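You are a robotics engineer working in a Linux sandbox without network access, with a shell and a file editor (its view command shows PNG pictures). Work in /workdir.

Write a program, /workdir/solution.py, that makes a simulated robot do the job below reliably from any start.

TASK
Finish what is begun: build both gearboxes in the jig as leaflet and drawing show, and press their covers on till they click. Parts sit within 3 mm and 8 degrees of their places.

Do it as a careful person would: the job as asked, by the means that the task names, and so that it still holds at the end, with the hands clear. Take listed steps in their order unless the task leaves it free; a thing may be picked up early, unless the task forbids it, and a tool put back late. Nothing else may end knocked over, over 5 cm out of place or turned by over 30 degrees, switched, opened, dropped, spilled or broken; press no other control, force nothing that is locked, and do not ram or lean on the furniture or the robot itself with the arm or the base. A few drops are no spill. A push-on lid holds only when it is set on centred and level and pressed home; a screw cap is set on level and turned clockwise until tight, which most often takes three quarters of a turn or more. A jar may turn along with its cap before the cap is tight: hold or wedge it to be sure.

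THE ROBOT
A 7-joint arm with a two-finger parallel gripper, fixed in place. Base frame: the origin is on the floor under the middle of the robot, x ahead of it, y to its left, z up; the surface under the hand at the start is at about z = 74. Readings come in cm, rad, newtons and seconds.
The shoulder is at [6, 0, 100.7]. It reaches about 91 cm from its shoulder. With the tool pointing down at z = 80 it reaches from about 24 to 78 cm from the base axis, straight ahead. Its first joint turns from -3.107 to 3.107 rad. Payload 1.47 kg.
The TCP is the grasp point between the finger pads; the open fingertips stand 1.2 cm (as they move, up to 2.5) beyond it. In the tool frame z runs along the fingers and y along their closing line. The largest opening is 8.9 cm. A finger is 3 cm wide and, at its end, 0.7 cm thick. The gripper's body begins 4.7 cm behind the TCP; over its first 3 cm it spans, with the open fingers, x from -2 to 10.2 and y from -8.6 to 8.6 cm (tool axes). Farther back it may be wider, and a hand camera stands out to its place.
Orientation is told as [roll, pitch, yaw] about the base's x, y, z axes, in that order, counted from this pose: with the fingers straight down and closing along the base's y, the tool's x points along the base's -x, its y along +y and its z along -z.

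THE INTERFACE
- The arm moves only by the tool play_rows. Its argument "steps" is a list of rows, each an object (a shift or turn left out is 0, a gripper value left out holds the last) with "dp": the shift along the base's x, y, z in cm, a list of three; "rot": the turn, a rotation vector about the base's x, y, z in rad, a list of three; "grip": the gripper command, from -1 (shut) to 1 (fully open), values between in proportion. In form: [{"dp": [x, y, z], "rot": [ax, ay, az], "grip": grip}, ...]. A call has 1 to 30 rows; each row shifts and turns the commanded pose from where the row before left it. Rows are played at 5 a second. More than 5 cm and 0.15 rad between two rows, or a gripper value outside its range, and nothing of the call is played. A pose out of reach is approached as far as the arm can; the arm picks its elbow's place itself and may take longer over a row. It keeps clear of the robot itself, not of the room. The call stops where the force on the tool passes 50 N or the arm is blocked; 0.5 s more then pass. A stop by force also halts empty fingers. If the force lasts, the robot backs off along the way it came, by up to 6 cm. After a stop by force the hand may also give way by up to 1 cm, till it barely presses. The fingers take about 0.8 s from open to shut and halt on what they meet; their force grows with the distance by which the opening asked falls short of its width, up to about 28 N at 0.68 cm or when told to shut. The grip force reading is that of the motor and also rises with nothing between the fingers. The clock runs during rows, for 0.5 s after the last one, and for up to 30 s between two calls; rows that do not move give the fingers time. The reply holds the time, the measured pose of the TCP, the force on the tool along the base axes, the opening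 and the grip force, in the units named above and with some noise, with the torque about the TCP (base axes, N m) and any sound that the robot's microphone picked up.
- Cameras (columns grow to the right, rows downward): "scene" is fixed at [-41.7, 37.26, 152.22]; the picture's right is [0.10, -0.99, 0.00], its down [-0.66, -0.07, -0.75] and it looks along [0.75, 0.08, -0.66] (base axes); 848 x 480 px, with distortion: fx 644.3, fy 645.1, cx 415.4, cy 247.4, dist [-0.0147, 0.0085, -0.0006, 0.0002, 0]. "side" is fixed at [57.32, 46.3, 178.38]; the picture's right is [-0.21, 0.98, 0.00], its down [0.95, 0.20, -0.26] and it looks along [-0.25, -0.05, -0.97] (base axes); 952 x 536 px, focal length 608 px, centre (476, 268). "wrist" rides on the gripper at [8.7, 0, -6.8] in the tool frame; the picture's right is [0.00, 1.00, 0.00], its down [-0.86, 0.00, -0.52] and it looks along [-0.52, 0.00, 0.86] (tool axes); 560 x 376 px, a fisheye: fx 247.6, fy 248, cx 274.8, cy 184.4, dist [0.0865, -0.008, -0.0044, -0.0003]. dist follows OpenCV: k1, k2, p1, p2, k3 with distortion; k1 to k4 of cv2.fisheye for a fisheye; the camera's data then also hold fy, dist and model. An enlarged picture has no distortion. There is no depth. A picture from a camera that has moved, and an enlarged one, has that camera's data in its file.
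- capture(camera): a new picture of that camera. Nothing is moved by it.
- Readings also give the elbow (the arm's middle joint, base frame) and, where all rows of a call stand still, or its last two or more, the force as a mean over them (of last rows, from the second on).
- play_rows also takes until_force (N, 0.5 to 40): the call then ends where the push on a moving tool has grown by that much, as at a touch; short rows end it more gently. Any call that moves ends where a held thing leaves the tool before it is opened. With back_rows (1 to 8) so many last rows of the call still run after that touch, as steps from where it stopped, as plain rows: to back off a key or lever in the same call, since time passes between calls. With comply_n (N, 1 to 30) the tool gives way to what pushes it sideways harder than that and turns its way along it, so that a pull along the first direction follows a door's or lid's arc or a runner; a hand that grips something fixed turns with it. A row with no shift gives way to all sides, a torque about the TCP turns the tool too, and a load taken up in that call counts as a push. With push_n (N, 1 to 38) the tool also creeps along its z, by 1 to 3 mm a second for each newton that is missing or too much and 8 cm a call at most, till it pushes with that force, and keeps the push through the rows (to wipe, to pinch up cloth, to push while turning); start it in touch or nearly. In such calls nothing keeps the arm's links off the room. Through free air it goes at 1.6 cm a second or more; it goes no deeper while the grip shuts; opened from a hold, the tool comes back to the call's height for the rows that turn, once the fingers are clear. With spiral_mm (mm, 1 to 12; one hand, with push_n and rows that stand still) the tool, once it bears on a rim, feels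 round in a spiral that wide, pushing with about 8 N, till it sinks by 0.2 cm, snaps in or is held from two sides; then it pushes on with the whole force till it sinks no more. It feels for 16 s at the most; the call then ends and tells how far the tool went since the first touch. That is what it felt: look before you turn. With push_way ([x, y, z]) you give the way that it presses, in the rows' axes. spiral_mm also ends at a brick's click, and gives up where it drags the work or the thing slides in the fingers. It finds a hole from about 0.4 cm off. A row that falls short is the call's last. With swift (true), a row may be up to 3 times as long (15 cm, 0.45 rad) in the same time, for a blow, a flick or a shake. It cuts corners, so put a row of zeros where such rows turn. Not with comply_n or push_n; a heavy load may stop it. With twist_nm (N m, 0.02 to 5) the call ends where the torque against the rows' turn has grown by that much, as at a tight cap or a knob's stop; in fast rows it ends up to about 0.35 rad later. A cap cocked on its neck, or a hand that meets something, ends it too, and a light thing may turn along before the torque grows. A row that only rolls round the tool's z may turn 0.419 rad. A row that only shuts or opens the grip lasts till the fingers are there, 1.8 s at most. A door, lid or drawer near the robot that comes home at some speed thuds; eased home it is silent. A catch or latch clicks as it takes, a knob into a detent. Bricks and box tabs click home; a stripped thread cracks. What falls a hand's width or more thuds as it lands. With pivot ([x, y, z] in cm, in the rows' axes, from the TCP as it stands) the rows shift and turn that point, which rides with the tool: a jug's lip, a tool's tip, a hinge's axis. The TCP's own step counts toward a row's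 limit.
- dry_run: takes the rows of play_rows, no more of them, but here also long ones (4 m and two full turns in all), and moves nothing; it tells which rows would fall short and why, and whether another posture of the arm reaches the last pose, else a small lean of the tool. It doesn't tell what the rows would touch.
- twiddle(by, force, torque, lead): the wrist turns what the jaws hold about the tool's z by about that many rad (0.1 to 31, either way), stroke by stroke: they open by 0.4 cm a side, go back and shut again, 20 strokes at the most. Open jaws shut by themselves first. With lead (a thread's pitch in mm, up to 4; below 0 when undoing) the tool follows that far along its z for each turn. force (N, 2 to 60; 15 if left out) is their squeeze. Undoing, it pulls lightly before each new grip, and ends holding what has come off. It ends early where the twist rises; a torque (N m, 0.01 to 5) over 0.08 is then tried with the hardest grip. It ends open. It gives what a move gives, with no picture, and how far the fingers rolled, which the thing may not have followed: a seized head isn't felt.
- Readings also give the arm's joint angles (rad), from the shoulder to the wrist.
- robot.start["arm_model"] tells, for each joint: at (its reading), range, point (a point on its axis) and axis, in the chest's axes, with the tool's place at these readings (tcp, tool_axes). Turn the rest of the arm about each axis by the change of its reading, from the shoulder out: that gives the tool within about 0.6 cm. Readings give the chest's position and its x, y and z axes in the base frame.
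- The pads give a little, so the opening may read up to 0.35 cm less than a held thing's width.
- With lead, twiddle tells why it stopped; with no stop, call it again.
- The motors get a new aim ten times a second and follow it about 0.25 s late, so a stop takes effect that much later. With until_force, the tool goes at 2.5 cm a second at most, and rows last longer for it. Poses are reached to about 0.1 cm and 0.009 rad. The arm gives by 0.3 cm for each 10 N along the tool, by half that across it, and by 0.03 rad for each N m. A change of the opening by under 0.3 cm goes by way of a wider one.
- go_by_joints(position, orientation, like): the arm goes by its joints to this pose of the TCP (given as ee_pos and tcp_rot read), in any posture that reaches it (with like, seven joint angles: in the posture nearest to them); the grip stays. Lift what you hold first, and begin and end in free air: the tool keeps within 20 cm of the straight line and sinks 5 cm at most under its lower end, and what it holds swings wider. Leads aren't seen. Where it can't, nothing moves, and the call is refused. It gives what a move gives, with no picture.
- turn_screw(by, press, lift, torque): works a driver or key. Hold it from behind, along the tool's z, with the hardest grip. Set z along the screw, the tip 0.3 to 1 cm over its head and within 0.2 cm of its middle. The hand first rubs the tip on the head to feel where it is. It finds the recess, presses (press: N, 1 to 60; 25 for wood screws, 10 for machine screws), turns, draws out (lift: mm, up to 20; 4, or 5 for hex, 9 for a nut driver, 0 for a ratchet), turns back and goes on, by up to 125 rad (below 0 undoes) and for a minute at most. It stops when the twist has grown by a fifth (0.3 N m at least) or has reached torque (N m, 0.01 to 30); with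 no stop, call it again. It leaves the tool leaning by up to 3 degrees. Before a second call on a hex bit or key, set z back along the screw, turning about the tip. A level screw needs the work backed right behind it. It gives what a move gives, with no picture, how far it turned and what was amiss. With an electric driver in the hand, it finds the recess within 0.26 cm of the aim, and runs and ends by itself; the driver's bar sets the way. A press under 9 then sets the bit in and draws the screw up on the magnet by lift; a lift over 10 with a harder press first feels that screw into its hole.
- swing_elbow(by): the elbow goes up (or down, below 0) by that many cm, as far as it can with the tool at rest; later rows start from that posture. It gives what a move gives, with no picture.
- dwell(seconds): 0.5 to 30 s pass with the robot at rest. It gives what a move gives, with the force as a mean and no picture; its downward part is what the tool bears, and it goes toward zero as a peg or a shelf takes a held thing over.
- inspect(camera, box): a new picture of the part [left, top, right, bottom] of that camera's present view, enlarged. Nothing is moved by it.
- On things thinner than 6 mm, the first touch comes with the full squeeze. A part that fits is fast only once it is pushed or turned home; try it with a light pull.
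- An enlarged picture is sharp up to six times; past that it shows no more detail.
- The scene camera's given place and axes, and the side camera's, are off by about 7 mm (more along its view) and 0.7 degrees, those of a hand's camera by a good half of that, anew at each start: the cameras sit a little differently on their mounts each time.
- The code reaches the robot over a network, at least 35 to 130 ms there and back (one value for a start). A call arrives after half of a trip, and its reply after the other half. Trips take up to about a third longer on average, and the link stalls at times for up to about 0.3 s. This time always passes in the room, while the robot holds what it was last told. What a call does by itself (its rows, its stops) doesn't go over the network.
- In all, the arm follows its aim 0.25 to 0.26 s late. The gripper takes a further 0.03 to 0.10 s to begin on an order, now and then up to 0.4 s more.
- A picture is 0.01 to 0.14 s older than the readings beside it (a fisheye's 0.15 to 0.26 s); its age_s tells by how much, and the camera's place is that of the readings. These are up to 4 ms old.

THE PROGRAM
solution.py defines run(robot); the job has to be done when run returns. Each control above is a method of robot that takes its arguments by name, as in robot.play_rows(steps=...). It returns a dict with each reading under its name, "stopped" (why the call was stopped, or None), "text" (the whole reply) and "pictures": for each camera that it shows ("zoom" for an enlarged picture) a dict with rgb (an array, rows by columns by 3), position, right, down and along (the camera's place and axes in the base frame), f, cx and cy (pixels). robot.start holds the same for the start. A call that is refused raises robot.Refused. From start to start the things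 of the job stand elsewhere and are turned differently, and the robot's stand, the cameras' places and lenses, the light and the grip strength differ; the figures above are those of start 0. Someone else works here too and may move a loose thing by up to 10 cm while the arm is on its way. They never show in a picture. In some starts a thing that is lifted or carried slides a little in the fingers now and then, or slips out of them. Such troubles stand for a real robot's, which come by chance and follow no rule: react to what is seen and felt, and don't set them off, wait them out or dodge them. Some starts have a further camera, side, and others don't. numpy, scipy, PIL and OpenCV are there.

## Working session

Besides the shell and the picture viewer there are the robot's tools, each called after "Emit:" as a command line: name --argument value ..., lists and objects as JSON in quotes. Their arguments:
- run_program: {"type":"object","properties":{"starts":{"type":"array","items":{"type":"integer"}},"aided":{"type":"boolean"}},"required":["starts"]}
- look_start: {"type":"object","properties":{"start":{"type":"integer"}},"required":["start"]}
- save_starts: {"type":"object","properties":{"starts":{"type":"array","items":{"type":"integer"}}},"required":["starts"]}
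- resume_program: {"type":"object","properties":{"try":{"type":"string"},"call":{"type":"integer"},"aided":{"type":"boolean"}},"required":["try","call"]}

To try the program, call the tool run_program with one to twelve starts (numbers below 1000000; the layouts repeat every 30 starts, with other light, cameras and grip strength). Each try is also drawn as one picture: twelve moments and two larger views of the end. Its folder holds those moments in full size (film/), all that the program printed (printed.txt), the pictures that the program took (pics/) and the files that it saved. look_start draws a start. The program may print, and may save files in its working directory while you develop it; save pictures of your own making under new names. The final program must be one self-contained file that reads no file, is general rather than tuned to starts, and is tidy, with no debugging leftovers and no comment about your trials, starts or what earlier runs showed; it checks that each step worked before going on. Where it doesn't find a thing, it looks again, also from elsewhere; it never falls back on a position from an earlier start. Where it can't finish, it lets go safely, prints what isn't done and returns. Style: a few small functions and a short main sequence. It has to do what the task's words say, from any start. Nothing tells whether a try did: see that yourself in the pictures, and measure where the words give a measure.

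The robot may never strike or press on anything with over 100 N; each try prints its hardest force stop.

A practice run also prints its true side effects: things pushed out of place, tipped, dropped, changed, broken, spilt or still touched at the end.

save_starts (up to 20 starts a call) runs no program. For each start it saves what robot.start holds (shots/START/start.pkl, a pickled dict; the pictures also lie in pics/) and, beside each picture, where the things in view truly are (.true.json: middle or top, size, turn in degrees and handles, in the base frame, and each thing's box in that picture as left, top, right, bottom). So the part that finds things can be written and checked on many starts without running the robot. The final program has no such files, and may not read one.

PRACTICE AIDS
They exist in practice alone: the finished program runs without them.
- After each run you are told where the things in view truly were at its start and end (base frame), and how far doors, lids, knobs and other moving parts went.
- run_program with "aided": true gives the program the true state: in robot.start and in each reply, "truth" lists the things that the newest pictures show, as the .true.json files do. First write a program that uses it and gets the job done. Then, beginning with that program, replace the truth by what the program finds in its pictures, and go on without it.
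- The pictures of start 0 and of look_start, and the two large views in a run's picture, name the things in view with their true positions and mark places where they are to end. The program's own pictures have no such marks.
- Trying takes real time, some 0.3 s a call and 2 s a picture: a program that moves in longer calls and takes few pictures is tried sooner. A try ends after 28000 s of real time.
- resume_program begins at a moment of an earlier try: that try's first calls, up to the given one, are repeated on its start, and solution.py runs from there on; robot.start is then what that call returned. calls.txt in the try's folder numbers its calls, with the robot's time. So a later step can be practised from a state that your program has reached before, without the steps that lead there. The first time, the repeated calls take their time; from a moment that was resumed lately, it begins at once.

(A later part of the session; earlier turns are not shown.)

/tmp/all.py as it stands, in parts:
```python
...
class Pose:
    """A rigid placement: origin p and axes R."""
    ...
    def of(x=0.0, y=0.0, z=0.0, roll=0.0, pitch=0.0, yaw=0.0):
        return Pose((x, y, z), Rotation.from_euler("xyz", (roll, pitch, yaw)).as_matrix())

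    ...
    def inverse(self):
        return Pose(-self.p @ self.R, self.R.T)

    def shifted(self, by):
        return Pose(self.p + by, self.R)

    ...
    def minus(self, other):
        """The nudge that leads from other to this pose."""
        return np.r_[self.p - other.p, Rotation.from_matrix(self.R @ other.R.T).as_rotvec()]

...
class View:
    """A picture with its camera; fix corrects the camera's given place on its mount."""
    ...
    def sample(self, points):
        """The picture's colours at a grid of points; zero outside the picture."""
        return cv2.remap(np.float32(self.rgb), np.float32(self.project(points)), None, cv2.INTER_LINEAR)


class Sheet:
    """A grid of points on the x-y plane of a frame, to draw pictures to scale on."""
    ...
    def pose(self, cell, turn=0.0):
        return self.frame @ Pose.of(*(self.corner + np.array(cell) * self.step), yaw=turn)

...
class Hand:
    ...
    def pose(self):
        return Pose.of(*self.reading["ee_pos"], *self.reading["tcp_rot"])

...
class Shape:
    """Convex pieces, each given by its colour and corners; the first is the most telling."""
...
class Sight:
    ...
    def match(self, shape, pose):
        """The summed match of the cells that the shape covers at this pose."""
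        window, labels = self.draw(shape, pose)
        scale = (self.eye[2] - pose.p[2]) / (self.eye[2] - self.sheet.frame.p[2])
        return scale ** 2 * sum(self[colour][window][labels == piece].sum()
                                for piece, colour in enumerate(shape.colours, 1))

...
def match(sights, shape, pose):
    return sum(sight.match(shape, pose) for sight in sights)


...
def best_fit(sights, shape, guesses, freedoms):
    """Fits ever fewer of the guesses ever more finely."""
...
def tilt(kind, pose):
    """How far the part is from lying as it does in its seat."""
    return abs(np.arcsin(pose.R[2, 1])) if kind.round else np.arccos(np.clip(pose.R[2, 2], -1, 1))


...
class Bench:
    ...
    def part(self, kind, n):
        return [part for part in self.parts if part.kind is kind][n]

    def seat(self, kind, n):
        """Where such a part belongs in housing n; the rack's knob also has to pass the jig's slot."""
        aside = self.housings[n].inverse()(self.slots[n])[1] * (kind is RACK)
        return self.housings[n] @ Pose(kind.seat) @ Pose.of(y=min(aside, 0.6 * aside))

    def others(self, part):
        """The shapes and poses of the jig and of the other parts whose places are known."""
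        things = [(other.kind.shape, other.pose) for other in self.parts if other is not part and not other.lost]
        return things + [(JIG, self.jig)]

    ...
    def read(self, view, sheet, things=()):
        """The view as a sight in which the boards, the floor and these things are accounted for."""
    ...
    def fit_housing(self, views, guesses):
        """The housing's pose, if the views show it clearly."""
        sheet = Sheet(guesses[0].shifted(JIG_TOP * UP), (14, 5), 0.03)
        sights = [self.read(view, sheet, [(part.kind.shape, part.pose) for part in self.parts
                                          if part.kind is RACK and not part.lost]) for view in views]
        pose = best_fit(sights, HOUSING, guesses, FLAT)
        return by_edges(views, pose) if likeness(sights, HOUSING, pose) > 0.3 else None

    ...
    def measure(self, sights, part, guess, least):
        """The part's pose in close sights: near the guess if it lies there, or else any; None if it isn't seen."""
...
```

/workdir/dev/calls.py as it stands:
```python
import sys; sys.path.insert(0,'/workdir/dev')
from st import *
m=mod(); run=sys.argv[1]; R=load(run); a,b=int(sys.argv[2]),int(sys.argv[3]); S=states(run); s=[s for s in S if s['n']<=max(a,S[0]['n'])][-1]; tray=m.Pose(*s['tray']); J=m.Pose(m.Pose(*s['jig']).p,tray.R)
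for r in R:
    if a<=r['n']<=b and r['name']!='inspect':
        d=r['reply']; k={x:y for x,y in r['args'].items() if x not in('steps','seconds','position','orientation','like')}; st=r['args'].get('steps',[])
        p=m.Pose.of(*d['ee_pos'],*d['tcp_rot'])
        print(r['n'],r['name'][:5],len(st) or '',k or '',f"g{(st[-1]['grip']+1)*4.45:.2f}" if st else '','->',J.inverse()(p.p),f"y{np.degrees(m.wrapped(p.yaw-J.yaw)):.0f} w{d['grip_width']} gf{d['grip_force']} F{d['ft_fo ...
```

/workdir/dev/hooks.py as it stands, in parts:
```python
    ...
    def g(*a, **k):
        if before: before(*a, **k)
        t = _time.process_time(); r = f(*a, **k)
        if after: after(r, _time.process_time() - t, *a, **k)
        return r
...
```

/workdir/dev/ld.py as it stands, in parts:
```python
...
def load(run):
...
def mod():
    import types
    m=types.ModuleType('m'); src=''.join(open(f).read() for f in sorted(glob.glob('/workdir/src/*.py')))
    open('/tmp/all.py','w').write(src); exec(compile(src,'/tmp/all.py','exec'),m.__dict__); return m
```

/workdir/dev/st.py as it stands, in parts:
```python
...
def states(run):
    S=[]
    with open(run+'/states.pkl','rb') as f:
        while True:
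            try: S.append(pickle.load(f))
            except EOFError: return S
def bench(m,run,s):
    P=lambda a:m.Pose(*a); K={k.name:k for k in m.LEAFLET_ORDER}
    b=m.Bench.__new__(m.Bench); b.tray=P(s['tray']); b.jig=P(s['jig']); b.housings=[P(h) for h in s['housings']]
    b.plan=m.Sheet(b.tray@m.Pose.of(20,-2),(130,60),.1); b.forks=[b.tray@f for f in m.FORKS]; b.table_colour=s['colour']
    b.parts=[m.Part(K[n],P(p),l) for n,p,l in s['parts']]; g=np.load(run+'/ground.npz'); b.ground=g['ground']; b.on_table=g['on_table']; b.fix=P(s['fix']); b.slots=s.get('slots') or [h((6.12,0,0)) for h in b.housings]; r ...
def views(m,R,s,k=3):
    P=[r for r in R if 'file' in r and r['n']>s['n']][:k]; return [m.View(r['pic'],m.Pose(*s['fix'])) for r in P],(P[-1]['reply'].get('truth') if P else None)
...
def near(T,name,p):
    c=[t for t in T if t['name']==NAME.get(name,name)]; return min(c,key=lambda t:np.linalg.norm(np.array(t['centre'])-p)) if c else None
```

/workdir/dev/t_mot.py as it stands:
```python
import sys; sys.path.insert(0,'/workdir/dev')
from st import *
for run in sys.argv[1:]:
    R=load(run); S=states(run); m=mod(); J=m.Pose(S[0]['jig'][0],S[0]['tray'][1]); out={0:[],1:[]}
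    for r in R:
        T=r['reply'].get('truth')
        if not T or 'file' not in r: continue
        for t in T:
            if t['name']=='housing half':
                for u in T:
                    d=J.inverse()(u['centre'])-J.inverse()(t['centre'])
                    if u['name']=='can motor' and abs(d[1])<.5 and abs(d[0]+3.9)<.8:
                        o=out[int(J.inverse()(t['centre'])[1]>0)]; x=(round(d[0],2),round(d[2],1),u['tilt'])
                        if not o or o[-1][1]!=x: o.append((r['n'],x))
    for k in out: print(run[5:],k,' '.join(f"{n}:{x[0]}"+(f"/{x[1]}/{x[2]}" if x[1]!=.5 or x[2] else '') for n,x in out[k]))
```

View /workdir/v/a.jpg

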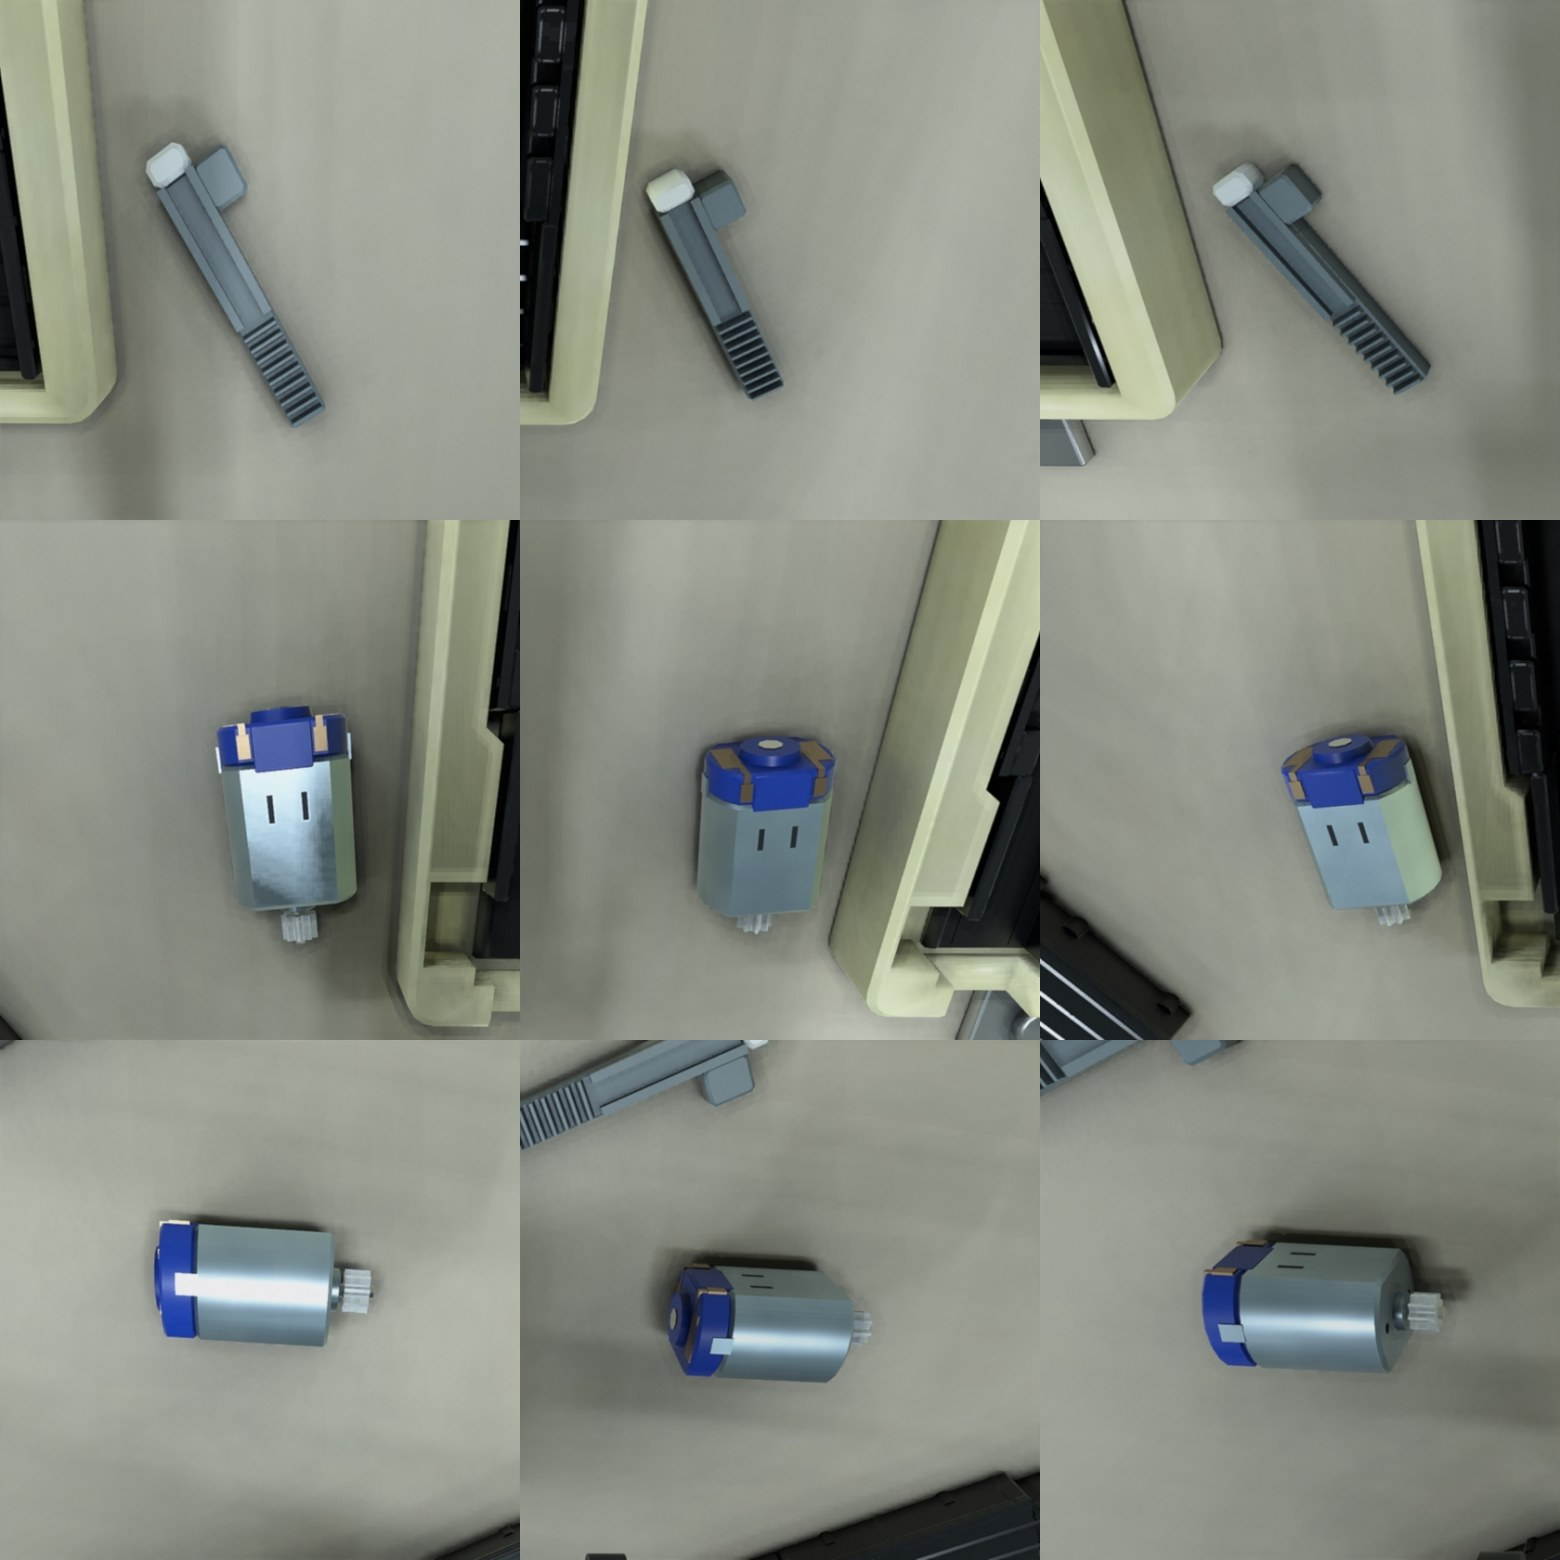

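```bash
cd /workdir; cat dev/ld.py | head -30; cat > dev/t_roll.py <<'E'
import sys; sys.path.insert(0,'/workdir/dev')
from st import *
m=mod(); K=m.MOTOR; CAP=m.Shape(*list(zip(K.shape.colours,K.shape.pieces))[:2])
def rest(kind,pose,roll,base):
    R=m.Pose.of(roll=np.radians(roll),yaw=np.arctan2(pose.R[1,0],pose.R[0,0])); return R.shifted(np.r_[pose.p[:2],base-R(kind.shape.corners)[:,2].min()])
for run in sys.argv[1:]:
    R=load(run); S=states(run); last=None
    for s in S:
        if s['kind']!='examine': continue
        b=bench(m,run,s); part=b.parts[s['part']]; g=m.Pose(*s['guess'])
        if part.kind is not K or any((np.abs(h.inverse()(g.p)[:2])<(7,2.2)).all() for h in b.housings): continue
        V,T=views(m,R,s)
        if len(V)<3 or not T: continue
        t=near(T,'motor',g.p)
        if not t or np.linalg.norm(t['centre']-g.p)>2 or (last is not None and np.linalg.norm(last-np.array(t['centre']))<.5): continue
        last=np.array(t['centre'])
        reach=K.shape.radius+1.7; sheet=m.Sheet(m.Pose(g.p,b.tray.R),(2*reach,2*reach),.03); Z=[b.read(v,sheet,b.others(part)) for v in V]
        p=b.measure(Z,part,g,.3)
        if p is None: print(run[5:],s['n'],'none'); continue
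        base=74+.6*(t['centre'][2]>75.25)
        F=[m.best_fit(Z,K.shape,[rest(K,p,r,base)],m.FLAT) for r in (0,90,60,-60)]
        a=m.match(Z,K.shape,p); c=[m.match(Z,CAP,m.best_fit(Z,CAP,[f],m.FLAT)) for f in F]
        print(run[5:],s['n'],f"z{t['centre'][2]-74:.1f} t{t['tilt']} fit z{p.p[2]-74:.2f} t{np.degrees(m.tilt(K,p)):.0f}",np.array([m.match(Z,K.shape,f)/a for f in F]),np.array(c)/c[0],flush=True)
E
nproc; ls -d runs/02[2457]_* | xargs -P 4 -n 4 timeout 550 python3 dev/t_roll.py > /tmp/roll.txt; sort /tmp/roll.txt | awk '{print}' | cut -c1-110
```

```text
import pickle,glob,json,cv2,numpy as np,os
def load(run):
    R=[]
    with open(run+'/rec.pkl','rb') as f:
        while True:
            try: R.append(pickle.load(f))
            except EOFError: break
    files=[x for x in sorted(glob.glob(run+'/pics/*.png'),key=lambda x:int(os.path.basename(x).split('_')[0])) if not os.path.basename(x).startswith('000_')]
    k=len(files)-sum(len(r['pics']) for r in R)
    for r in R:
        for c,p in r['pics'].items():
            r['file']=files[k]; k+=1; r['pic']=Lazy(p); r['pic'].file=r['file']
    return R
class Lazy(dict):
    def __missing__(s,k):
        if k!='rgb': raise KeyError(k)
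        s[k]=cv2.imread(s.file)[...,::-1].copy(); return s[k]
def mod():
    import types
    m=types.ModuleType('m'); src=''.join(open(f).read() for f in sorted(glob.glob('/workdir/src/*.py')))
    open('/tmp/all.py','w').write(src); exec(compile(src,'/tmp/all.py','exec'),m.__dict__); return m
2
022_start30 103 z0.8 t0 fit z0.72 t2 [0.99 0.84 0.85 0.89] [1.   0.66 0.3  1.03]
022_start30 64 z0.8 t0 fit z0.71 t5 [0.99 0.8  0.82 0.86] [1.   0.92 0.87 1.09]
022_start31 110 z0.8 t0 fit z0.71 t3 [0.99 0.82 0.86 0.87] [1.   1.01 1.02 0.93]
022_start31 135 z0.8 t0 fit z0.72 t8 [0.99 0.83 0.83 0.88] [1.   0.83 0.66 0.97]
022_start31 66 z0.8 t0 fit z0.72 t3 [0.99 0.79 0.83 0.85] [1.   1.04 0.93 1.07]
022_start32 109 z0.8 t0 fit z0.72 t3 [0.99 0.81 0.89 0.89] [1.   0.81 5.23 2.27]
022_start32 135 z0.8 t0 fit z0.71 t2 [0.99 0.84 0.82 0.88] [1.   0.92 0.72 1.02]
022_start32 64 z0.8 t0 fit z0.73 t11 [0.99 0.83 0.89 0.9 ] [1.   0.94 1.04 0.93]
022_start33 136 z0.8 t0 fit z0.76 t2 [1.   0.81 0.87 0.9 ] [1.   0.95 1.19 0.99]
022_start33 161 z0.8 t0 fit z0.74 t3 [0.99 0.85 0.92 0.91] [1.   0.53 0.54 0.48]
022_start33 67 z0.8 t0 fit z0.71 t5 [0.98 0.81 0.89 0.87] [ 1.   13.2  38.71 40.15]
022_start33 97 z0.8 t0 fit z0.71 t4 [0.99 0.76 0.81 0.83] [1.   1.04 0.95 0.96]
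022_start34 133 z0.8 t0 fit z0.77 t0 [1.   0.83 0.92 0.88] [1.   0.99 0.98 1.12]
022_start34 68 z0.8 t0 fit z0.73 t4 [0.99 0.83 0.9  0.88] [1.   0.86 0.87 0.8 ]
022_start34 93 z0.8 t0 fit z0.73 t4 [1.   0.85 0.84 0.91] [ 1.    4.62 13.77 -1.38]
022_start35 109 z0.8 t0 fit z0.72 t3 [0.98 0.83 0.8  0.87] [1.   0.83 0.62 0.99]
022_start35 64 z0.8 t0 fit z0.71 t6 [0.99 0.84 0.88 0.82] [1.   1.29 0.71 1.73]
022_start36 101 z0.8 t0 fit z0.72 t1 [0.99 0.81 0.87 0.83] [1.   0.86 0.99 0.64]
022_start36 64 z0.8 t0 fit z0.77 t2 [0.99 0.8  0.83 0.85] [1.   1.11 0.98 1.14]
022_start37 100 z0.8 t0 fit z0.74 t5 [0.97 0.92 0.98 0.93] [1.   0.53 0.22 0.7 ]
022_start37 64 z0.8 t0 fit z0.75 t11 [0.98 0.85 0.91 0.93] [1.   0.75 0.41 1.07]
022_start38 108 z0.8 t0 fit z0.71 t3 [0.99 0.79 0.84 0.84] [1.   1.07 0.97 0.95]
022_start38 64 z0.8 t0 fit z0.70 t7 [0.98 0.81 0.89 0.9 ] [1.   0.92 1.21 0.83]
022_start39 126 z0.8 t0 fit z0.72 t5 [0.99 0.8  0.81 0.83] [1.   1.01 0.95 1.06]
022_start39 64 z0.8 t0 fit z0.71 t4 [0.99 0.9  0.86 0.86] [1.   0.97 0.72 1.12]
022_start39 89 z0.8 t0 fit z0.75 t6 [1.   0.84 0.89 0.83] [1.   0.69 1.02 0.29]
024_start40 102 z0.8 t0 fit z0.71 t3 [0.99 0.82 0.86 0.85] [1.   0.98 0.76 1.34]
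024_start40 64 z0.8 t0 fit z0.71 t4 [0.99 0.83 0.84 0.85] [1.   1.04 0.9  1.1 ]
024_start41 111 z0.8 t0 fit z0.73 t5 [1.   0.81 0.84 0.86] [1.   1.05 0.93 1.12]
024_start41 66 z0.8 t0 fit z0.73 t6 [0.99 0.79 0.83 0.84] [1.   1.03 0.94 1.2 ]
024_start42 103 z0.8 t0 fit z0.70 t10 [0.99 0.82 0.88 0.86] [1.   1.14 1.02 1.1 ]
024_start42 66 z0.8 t0 fit z0.76 t7 [0.99 0.83 0.89 0.91] [1.   1.05 1.1  0.93]
024_start43 108 z0.8 t0 fit z0.77 t3 [1.   0.89 0.84 0.88] [1.   1.05 1.09 0.94]
024_start43 133 z0.8 t0 fit z0.72 t3 [1.   0.86 0.89 0.85] [ 1.    0.57  1.02 -0.16]
024_start43 66 z0.8 t0 fit z0.72 t7 [0.99 0.82 0.82 0.87] [1.   0.87 0.77 1.02]
024_start44 110 z0.8 t0 fit z0.75 t2 [0.99 0.8  0.85 0.86] [1.   1.14 0.89 1.25]
024_start44 68 z0.8 t0 fit z0.71 t5 [0.99 0.84 0.84 0.88] [1.   0.65 0.28 1.01]
024_start45 129 z0.8 t0 fit z0.75 t5 [1.   0.86 0.91 0.91] [1.   1.26 1.29 1.17]
024_start45 64 z0.8 t0 fit z0.72 t7 [0.99 0.81 0.88 0.85] [1.   0.7  0.97 0.62]
024_start45 90 z0.8 t0 fit z0.75 t4 [1.   0.85 0.91 0.9 ] [1.   0.45 0.32 0.24]
024_start46 134 z0.8 t0 fit z0.77 t0 [1.   0.84 0.87 0.9 ] [1.   1.19 1.45 0.92]
024_start46 64 z0.8 t0 fit z0.73 t5 [0.99 0.83 0.8  0.85] [1.   0.76 0.53 1.11]
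024_start46 87 z0.8 t0 fit z0.73 t6 [0.99 0.85 0.82 0.88] [1.   0.84 0.61 1.01]
024_start47 103 z0.8 t0 fit z0.71 t2 [1.   0.78 0.82 0.84] [1.   1.1  0.97 1.  ]
024_start47 64 z0.8 t0 fit z0.66 t1 [0.98 0.77 0.82 0.82] [1.   0.91 0.96 0.82]
024_start48 104 z0.8 t0 fit z0.76 t0 [1.   0.82 0.82 0.84] [1.   1.01 0.95 1.07]
024_start48 127 z0.8 t0 fit z0.73 t4 [0.99 0.84 0.82 0.88] [ 1.   -0.37 -1.37  1.66]
024_start48 64 z0.8 t0 fit z0.71 t7 [0.99 0.83 0.86 0.81] [ 1.    0.43  1.26 -0.31]
024_start49 122 z0.8 t0 fit z0.72 t2 [0.99 0.84 0.9  0.91] [1.   0.55 0.23 0.66]
024_start49 64 z0.8 t0 fit z0.70 t6 [0.99 0.86 0.87 0.85] [1.   0.86 1.03 0.71]
025_start50 129 z0.8 t0 fit z0.70 t7 [0.99 0.81 0.85 0.84] [1.   1.05 0.99 0.95]
025_start50 153 z0.8 t0 fit z0.72 t4 [0.99 0.82 0.84 0.85] [1.   0.99 0.91 0.98]
025_start50 65 z0.8 t0 fit z0.70 t7 [0.99 0.8  0.84 0.83] [1.   0.96 1.03 0.92]
025_start50 88 z0.8 t0 fit z0.68 t5 [0.99 0.79 0.83 0.83] [1.   0.98 0.93 0.78]
025_start51 130 z0.8 t0 fit z0.72 t4 [0.99 0.83 0.84 0.89] [1.   0.53 0.28 0.95]
025_start51 181 z0.8 t0 fit z0.68 t3 [0.98 0.77 0.84 0.83] [1.   0.99 0.99 0.96]
025_start51 66 z0.8 t0 fit z0.73 t6 [0.98 0.83 0.88 0.89] [1.   0.85 1.2  0.66]
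025_start52 112 z0.8 t0 fit z0.71 t6 [0.99 0.83 0.9  0.9 ] [1.   1.25 1.3  1.33]
025_start52 150 z0.8 t0 fit z0.70 t3 [0.99 0.81 0.84 0.86] [1.   1.04 0.91 1.04]
025_start52 174 z0.8 t0 fit z0.74 t2 [1.   0.81 0.85 0.87] [1.   0.99 0.95 0.98]
025_start52 64 z0.8 t0 fit z0.77 t0 [1.   0.86 0.9  0.88] [1.   0.61 1.11 0.49]
025_start53 116 z0.8 t0 fit z0.70 t1 [0.99 0.77 0.82 0.83] [1.   1.   0.96 0.96]
025_start53 154 z0.8 t0 fit z0.71 t2 [0.99 0.84 0.89 0.92] [1.   0.71 0.73 0.63]
025_start53 206 z0.8 t0 fit z0.74 t3 [1.   0.84 0.88 0.82] [1.   0.88 1.   0.75]
025_start53 64 z0.8 t0 fit z0.75 t3 [1.   0.84 0.83 0.89] [1.   0.82 0.58 1.03]
025_start54 109 z0.8 t0 fit z0.69 t4 [0.99 0.84 0.87 0.83] [  1.    -7.06   6.23 -16.53]
025_start54 145 z0.8 t0 fit z0.77 t5 [0.99 0.84 0.9  0.92] [1.   0.8  1.27 0.69]
025_start54 171 z0.8 t0 fit z0.71 t7 [0.99 0.83 0.88 0.9 ] [1.   0.91 0.97 0.89]
025_start54 64 z0.8 t0 fit z0.70 t6 [0.98 0.8  0.87 0.86] [1.   0.92 0.89 0.86]
025_start55 127 z0.8 t0 fit z0.76 t7 [0.99 0.86 0.93 0.89] [1.   1.16 1.1  1.17]
025_start55 151 z0.8 t0 fit z0.72 t6 [0.99 0.84 0.91 0.88] [1.   1.03 0.95 1.06]
025_start55 68 z0.8 t0 fit z0.75 t4 [1.   0.79 0.86 0.83] [1.   1.07 1.14 0.92]
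025_start55 90 z0.8 t0 fit z0.72 t3 [0.99 0.78 0.84 0.82] [1.   1.04 1.11 0.94]
027_start56 116 z0.8 t0 fit z0.75 t79 [0.81 0.86 0.88 0.76] [1.   0.67 0.72 0.83]
027_start56 139 z1.0 t90 fit z0.97 t6 [0.96 1.16 1.05 1.03] [1.   0.63 0.6  0.8 ]
027_start56 370 z1.0 t90 fit z0.97 t5 [0.96 1.15 1.04 1.03] [1.   0.63 0.58 0.79]
027_start56 64 z0.8 t0 fit z0.73 t6 [0.99 0.78 0.83 0.85] [1.   0.98 0.93 1.09]
027_start63 100 z0.8 t0 fit z0.71 t2 [0.99 0.78 0.83 0.84] [1.   0.93 0.91 0.98]
027_start63 140 z0.8 t0 fit z0.74 t3 [0.99 0.81 0.87 0.89] [1.   1.32 2.46 1.06]
027_start63 164 z0.8 t0 fit z0.70 t3 [0.99 0.85 0.91 0.92] [1.   0.73 0.79 0.72]
027_start63 69 z0.8 t0 fit z0.75 t4 [0.99 0.84 0.9  0.89] [1.   1.84 2.06 2.42]
027_start65 101 z0.8 t0 fit z0.72 t5 [0.99 0.84 0.82 0.88] [1.   0.83 0.66 1.  ]
027_start65 64 z0.8 t0 fit z0.76 t2 [1.   0.84 0.91 0.84] [1.   1.75 1.1  2.38]
```

```bash
cd /workdir; python3 - <<'E'
import cv2,numpy as np,glob
ims=[]
for n in (81,112,116,134,159,162,182,204,238,258,282,301,322,350,379,409):
    f=f'runs/026_start56/pics/{n:03d}_zoom.png'
    im=cv2.imread(f); s=380/max(im.shape[:2]); im=cv2.resize(im,None,fx=s,fy=s,interpolation=cv2.INTER_AREA)
    c=np.zeros((380,380,3),np.uint8); c[:im.shape[0],:im.shape[1]]=im; cv2.putText(c,f[-12:-9],(5,25),0,.8,(0,0,255),2); ims.append(c)
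cv2.imwrite('v/a.jpg',np.vstack([np.hstack(ims[i:i+4]) for i in range(0,len(ims),4)]),[1,85])
E
```

```text
(no output)
```

View /workdir/v/a.jpg

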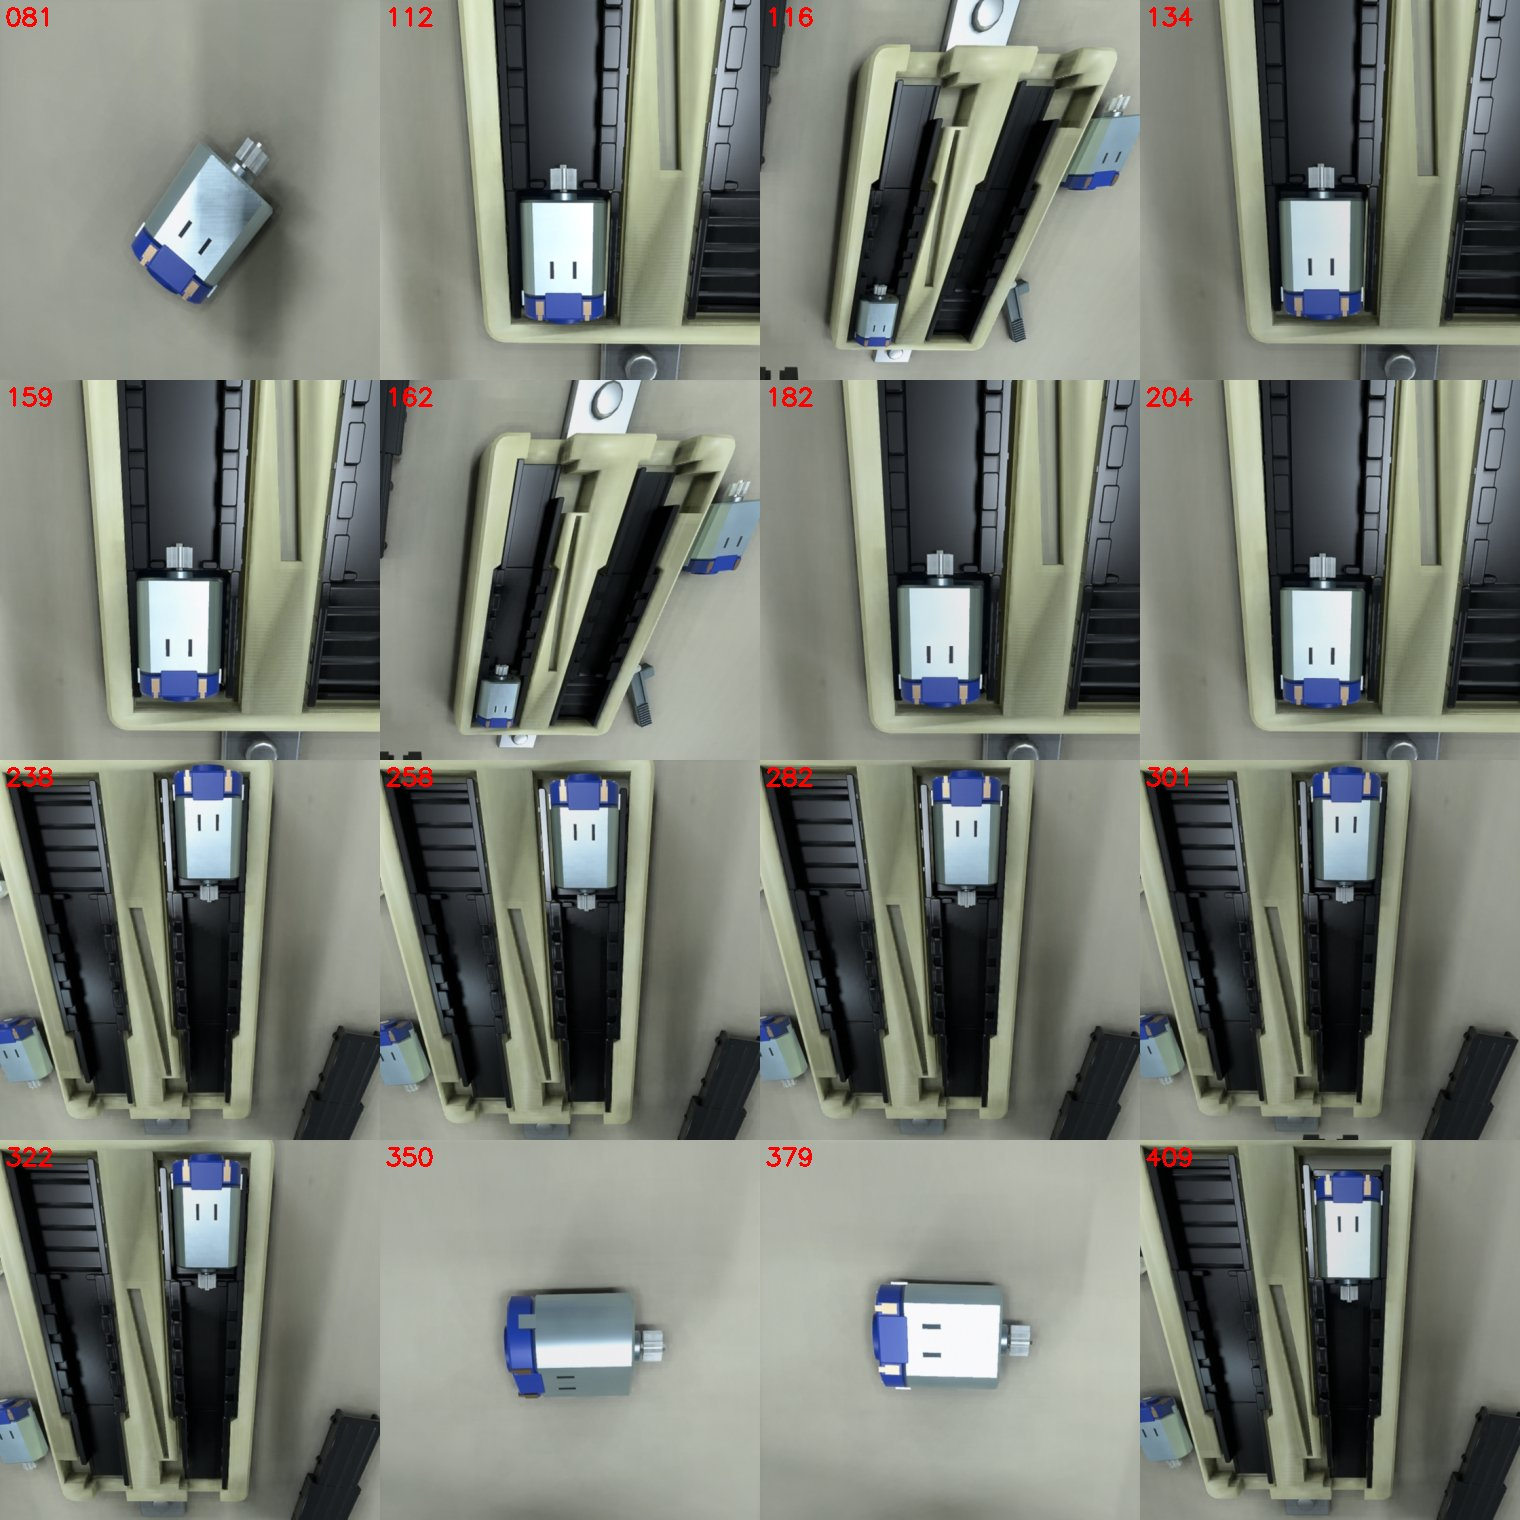

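```bash
cd /workdir; python3 dev/t_mot.py runs/022_* runs/024_* runs/025_* runs/027_* | awk '{s=$1" "$2; for(i=3;i<=NF&&i<=5;i++) s=s" "$i; print s}' | sed 's/_start/:/' | paste - - | cut -c1-150; python3 - <<'E'
import sys; sys.path.insert(0,'/workdir/dev')
from st import *
m=mod(); ims=[]
for run,idx in (('runs/027_start56',0),('runs/027_start65',1),('runs/027_start63',0)):
    R=load(run); S=states(run); H=[s for s in S if s['kind']=='housing'][idx]; h=m.Pose(*[s for s in S if s['kind']=='examine'][0]['housings'][idx])
    V,_=views(m,R,H); sh=m.Sheet(h@m.Pose.of(-4.2,0,2),(4.4,3.2),.0075)
    for v in V:
        im=(255*np.clip(v.sample(sh.points)/160,0,1)**.55).astype(np.uint8)[::-1,:,::-1].copy()
        for x in np.arange(-6,-2,.5): c=int((x+4.2+2.2)/.0075); cv2.line(im,(c,0),(c,14),(0,0,255),1); cv2.putText(im,f'{x}',(c-14,28),0,.4,(0,0,255),1)
        ims.append(im)
cv2.imwrite('v/a.jpg',np.vstack([np.hstack(ims[i:i+3]) for i in range(0,9,3)]),[1,85])
E
```

```text
022:30 0 137:-3.75	022:30 1 97:-3.82 185:-3.89 339:-3.82
022:31 0 173:-3.75 273:-3.82 304:-3.75	022:31 1 104:-3.75 209:-3.89
022:32 0 172:-3.75 286:-3.89 568:-3.75	022:32 1 103:-3.75 220:-3.68 358:-3.75
022:33 0 194:-3.8	022:33 1 130:-3.8 727:-3.7 788:-3.8
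022:34 0 171:-3.7	022:34 1 127:-3.8 642:-3.9
022:35 0 103:-3.75 198:-3.82 299:-3.75	022:35 1 146:-3.75 264:-3.89 430:-3.75
022:36 0 132:-3.89 210:-3.82 364:-3.89	022:36 1 95:-3.75 175:-3.82 608:-3.75
022:37 0 94:-3.82 611:-3.75	022:37 1 129:-3.89 212:-3.82
022:38 0 102:-3.75 187:-3.82 585:-3.89	022:38 1 143:-3.82 235:-3.75 389:-3.89
022:39 0 159:-3.82 677:-3.89	022:39 1 120:-3.75 199:-3.82 278:-3.75
024:40 0 96:-3.75 637:-3.82	024:40 1 136:-3.75 395:-3.82 637:-3.75
024:41 0 144:-3.89	024:41 1 105:-3.82 498:-3.75 631:-3.82
024:42 0 97:-3.82 336:-3.75 566:-3.89	024:42 1 133:-3.75 378:-3.82 533:-3.75
024:43 0 166:-3.75 401:-3.82	024:43 1 102:-3.75 657:-3.89/0.4/1
024:44 0 142:-3.7 434:-3.8 689:-3.7	024:44 1 104:-3.7 622:-3.8
024:45 0 123:-3.89 357:-3.82 510:-3.89	024:45 1 161:-3.82 394:-3.75 675:-3.82
024:46 0 164:-3.75 238:-3.82 328:-3.75	024:46 1 128:-3.75 631:-3.82
024:47 0 97:-3.82 595:-3.75 662:-3.82	024:47 1 135:-3.68 403:-3.75
024:48 0 98:-3.82 279:-3.89 603:-3.96	024:48 1 158:-3.96 239:-3.89 316:-3.96
024:49 0 152:-3.75 255:-3.89 281:-3.82	024:49 1 96:-3.82/0.9/16 116:-3.82 318:-3.89
025:50 0 187:-3.9	025:50 1 123:-3.8 300:-3.7 1322:-3.8
025:51 0 211:-3.75 414:-3.82	025:51 1 124:-3.89 318:-3.82 814:-3.89
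025:52 0 209:-3.75 1310:-3.68 1370:-3.75	025:52 1 144:-3.75
025:53 0 240:-3.75 589:-3.82 919:-3.75	025:53 1 148:-3.82 325:-3.75 353:-3.89
025:54 0 139:-3.75 1149:-3.68 1558:-3.82	025:54 1 205:-3.82 479:-3.75 507:-3.89
025:55 0 181:-3.8 391:-3.9 715:-3.8	025:55 1 121:-3.7 274:-3.8 1461:-3.9/0.5/2
027:56 0	027:56 1 97:-3.82
027:63 0 134:-3.9	027:63 1 196:-3.8
027:65 0 132:-3.75 302:-3.82 468:-3.75	027:65 1 95:-3.89 419:-3.82 502:-3.75
```

View /workdir/v/a.jpg

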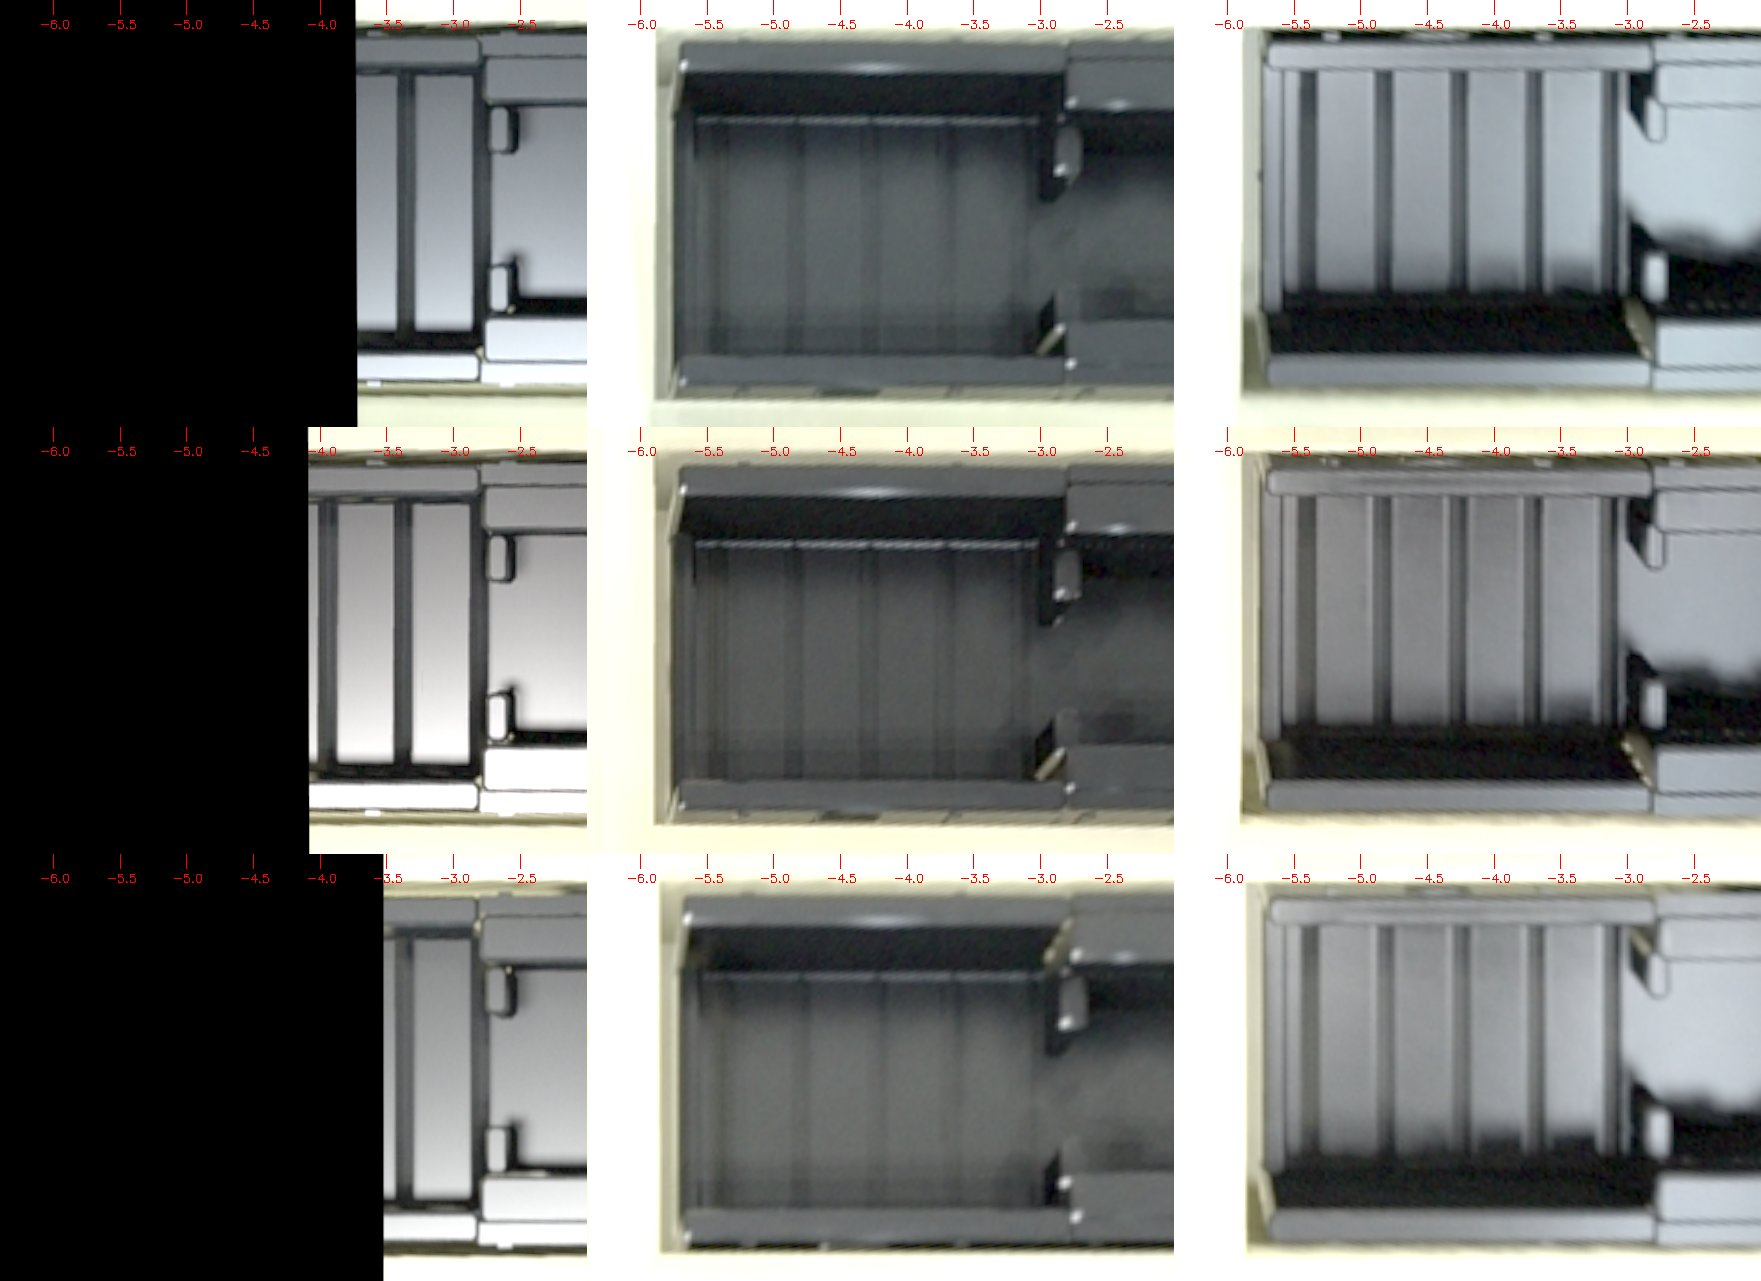

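```bash
cd /workdir; cat runs/026_start56/pics/112_zoom.json | head -c 600; echo; cat > dev/t_un.py <<'E'
import sys,json; sys.path.insert(0,'/workdir/dev')
from st import *
m=mod(); run='runs/027_start56'; s=[s for s in states(run) if s['kind']=='examine'][1]; b=bench(m,run,s); part=b.parts[s['part']]
def V(n):
    d=json.load(open(f'runs/026_start56/pics/{n:03d}_zoom.json')); d['rgb']=cv2.imread(f'runs/026_start56/pics/{n:03d}_zoom.png')[...,::-1].copy(); return m.View(d,b.fix)
for ns in ((112,116,119),(134,137,141),(159,162,165),(182,185,188),(204,207,210),(238,241,244),(258,261,264),(322,325,329),(409,412,415)):
    W=[V(n) for n in ns]; g=b.seat(m.MOTOR,0); sheet=m.Sheet(m.Pose(g.p,b.tray.R),(7,7),.03); Z=[b.read(v,sheet,b.others(part)) for v in W]
    p=b.measure(Z,part,g,.15); h=b.fit_housing(W,[b.housings[0]])
    print(ns[0],'housing',b.jig.inverse()(h.p)[:2],'motor in housing',(h.inverse()@p).minus(m.Pose())*[1,1,1,57,57,57])
E
python3 dev/t_un.py; sed -n 70,104p runs/026_start56/calls.txt | awk '{printf "%s:%.1f:%s ",$1,$2-p,substr($4,1,4); p=$2}'; echo; python3 dev/calls.py runs/027_start56 74 94
```

```text
{"position": [48.65, 31.66, 89.74], "right": [-0.7045, -0.7097, 0.0001], "down": [-0.6062, 0.6017, 0.5202], "along": [-0.3692, 0.3664, -0.854], "f": 763.4, "cx": 286.9, "cy": 681.9, "age_s": 0.212}
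112 housing [0.1  2.33] motor in housing [-4.06 -0.03  1.91 -4.82  4.36  1.28]
134 housing [0.32 2.38] motor in housing [-4.15  0.01  1.9  -3.71  5.46  0.3 ]
159 housing [0.32 2.38] motor in housing [-4.03  0.09  1.88 -5.21  1.    0.05]
182 housing [0.34 2.39] motor in housing [-4.14  0.1   1.92 -3.8  10.86  1.13]
204 housing [0.31 2.32] motor in housing [-4.13  0.07  1.93 -4.63  6.41  1.18]
238 housing [0.07 2.37] motor in housing [-4.17  0.07  1.87  6.5   2.4   0.64]
258 housing [0.3  2.35] motor in housing [-4.18  0.02  1.82  7.67  2.86  0.5 ]
322 housing [0.28 2.35] motor in housing [-4.2   0.07  1.86 -5.39  3.05 -0.17]
409 housing [0.29 2.38] motor in housing [-3.73  0.06  1.76  2.5  -3.35  0.41]
70:133.4:insp 71:1.4:play 72:1.6:dwel 73:0.1:insp 74:5.6:play 75:1.0:play 76:1.7:play 77:1.4:play 78:2.0:play 79:1.4:play 80:5.6:play 81:1.0:play 82:1.0:play 83:1.4:play 84:1.9:play 85:1.0:play 86:1.2:play 87:1.4:play 88:1.4:play 89:1.3:play 90:1.4:play 91:1.0:play 92:1.6:play 93:1.6:dwel 94:0.1:insp 95:1.2:play 96:1.6:dwel 97:0.1:insp 98:1.4:play 99:1.5:dwel 100:0.1:insp 101:4.3:play 102:1.2:play 103:1.4:play 104:1.4:play 
74 play_ 12  g2.94 -> [-13.08 -14.43   6.57] y-39 w2.96 gf0.0 F[0.4, -0.1, -0.9] 
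75 play_ 2  g2.94 -> [-13.13 -14.47   5.29] y-39 w2.96 gf0.0 F[-0.4, 0.8, 0.3] 
76 play_ 6 {'until_force': 5} g2.94 -> [-13.04 -14.56   3.32] y-39 w2.96 gf0.2 F[-0.2, 0.2, 0.6] 
77 play_ 4  g2.94 -> [-13.02 -14.45   3.09] y-39 w2.96 gf0.0 F[0.4, 0.3, -0.1] 
78 play_ 4  g2.94 -> [-13.02 -14.44   3.06] y-39 w2.96 gf0.1 F[0.1, 0.2, 0.4] 
79 play_ 4  g2.94 -> [-13.12 -14.37   3.04] y-39 w2.96 gf0.0 F[-0.4, 0.0, 0.3] 
80 play_ 5  g1.44 -> [-13.12 -14.37   3.04] y-39 w1.97 gf16.5 F[0.2, 0.4, -0.6] 
81 play_ 4 {'until_force': 15} g1.44 -> [-13.1  -14.42   4.22] y-39 w1.97 gf16.0 F[0.3, 0.1, -0.4] 
82 play_ 25  g1.44 -> [-4.03  2.3   6.37] y-180 w1.92 gf16.4 F[0.1, 0.5, -0.1] 
83 play_ 2  g1.44 -> [-4.06  2.28  5.77] y-180 w1.92 gf15.7 F[0.4, 0.0, -0.6] 
84 play_ 2 {'until_force': 5} g1.44 -> [-4.14  2.35  5.64] y-180 w1.92 gf16.4 F[-0.4, -0.6, 0.2] 
85 play_ 4  g1.44 -> [-4.15  2.3   5.44] y-180 w1.92 gf17.0 F[0.1, 0.0, 0.2] 
86 play_ 4  g1.44 -> [-4.08  2.24  5.47] y-180 w1.92 gf16.1 F[0.2, -0.1, -0.2] 
87 play_ 7 {'until_force': 5} g1.44 -> [-4.01  2.16  4.68] y-180 w1.92 gf16.0 F[-0.7, 0.1, -0.3] 
88 play_ 2  g1.44 -> [-3.86  2.18  4.7 ] y-180 w1.92 gf16.3 F[0.3, 0.4, 0.5] 
89 play_ 3  g2.54 -> [-3.86  2.18  4.7 ] y-180 w2.56 gf0.0 F[0.3, 0.0, -0.4] 
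90 play_ 4  g2.54 -> [-3.88  2.23  6.24] y-180 w2.56 gf0.1 F[0.2, -0.6, 0.3] 
91 play_ 4  g0.40 -> [-3.71  2.26  6.55] y-180 w0.34 gf0.1 F[0.1, 0.5, -0.2] 
92 play_ 4 {'until_force': 5} g0.40 -> [-3.74  2.25  5.35] y-180 w0.34 gf0.0 F[-0.7, 0.6, 1.0] 
93 play_ 4  g0.40 -> [-3.78  2.31  5.07] y-180 w0.34 gf0.0 F[0.4, -0.4, 3.0] 
94 play_ 2  g0.40 -> [-3.78  2.35  7.16] y-180 w0.34 gf0.0 F[0.7, -0.4, 0.5] 
```

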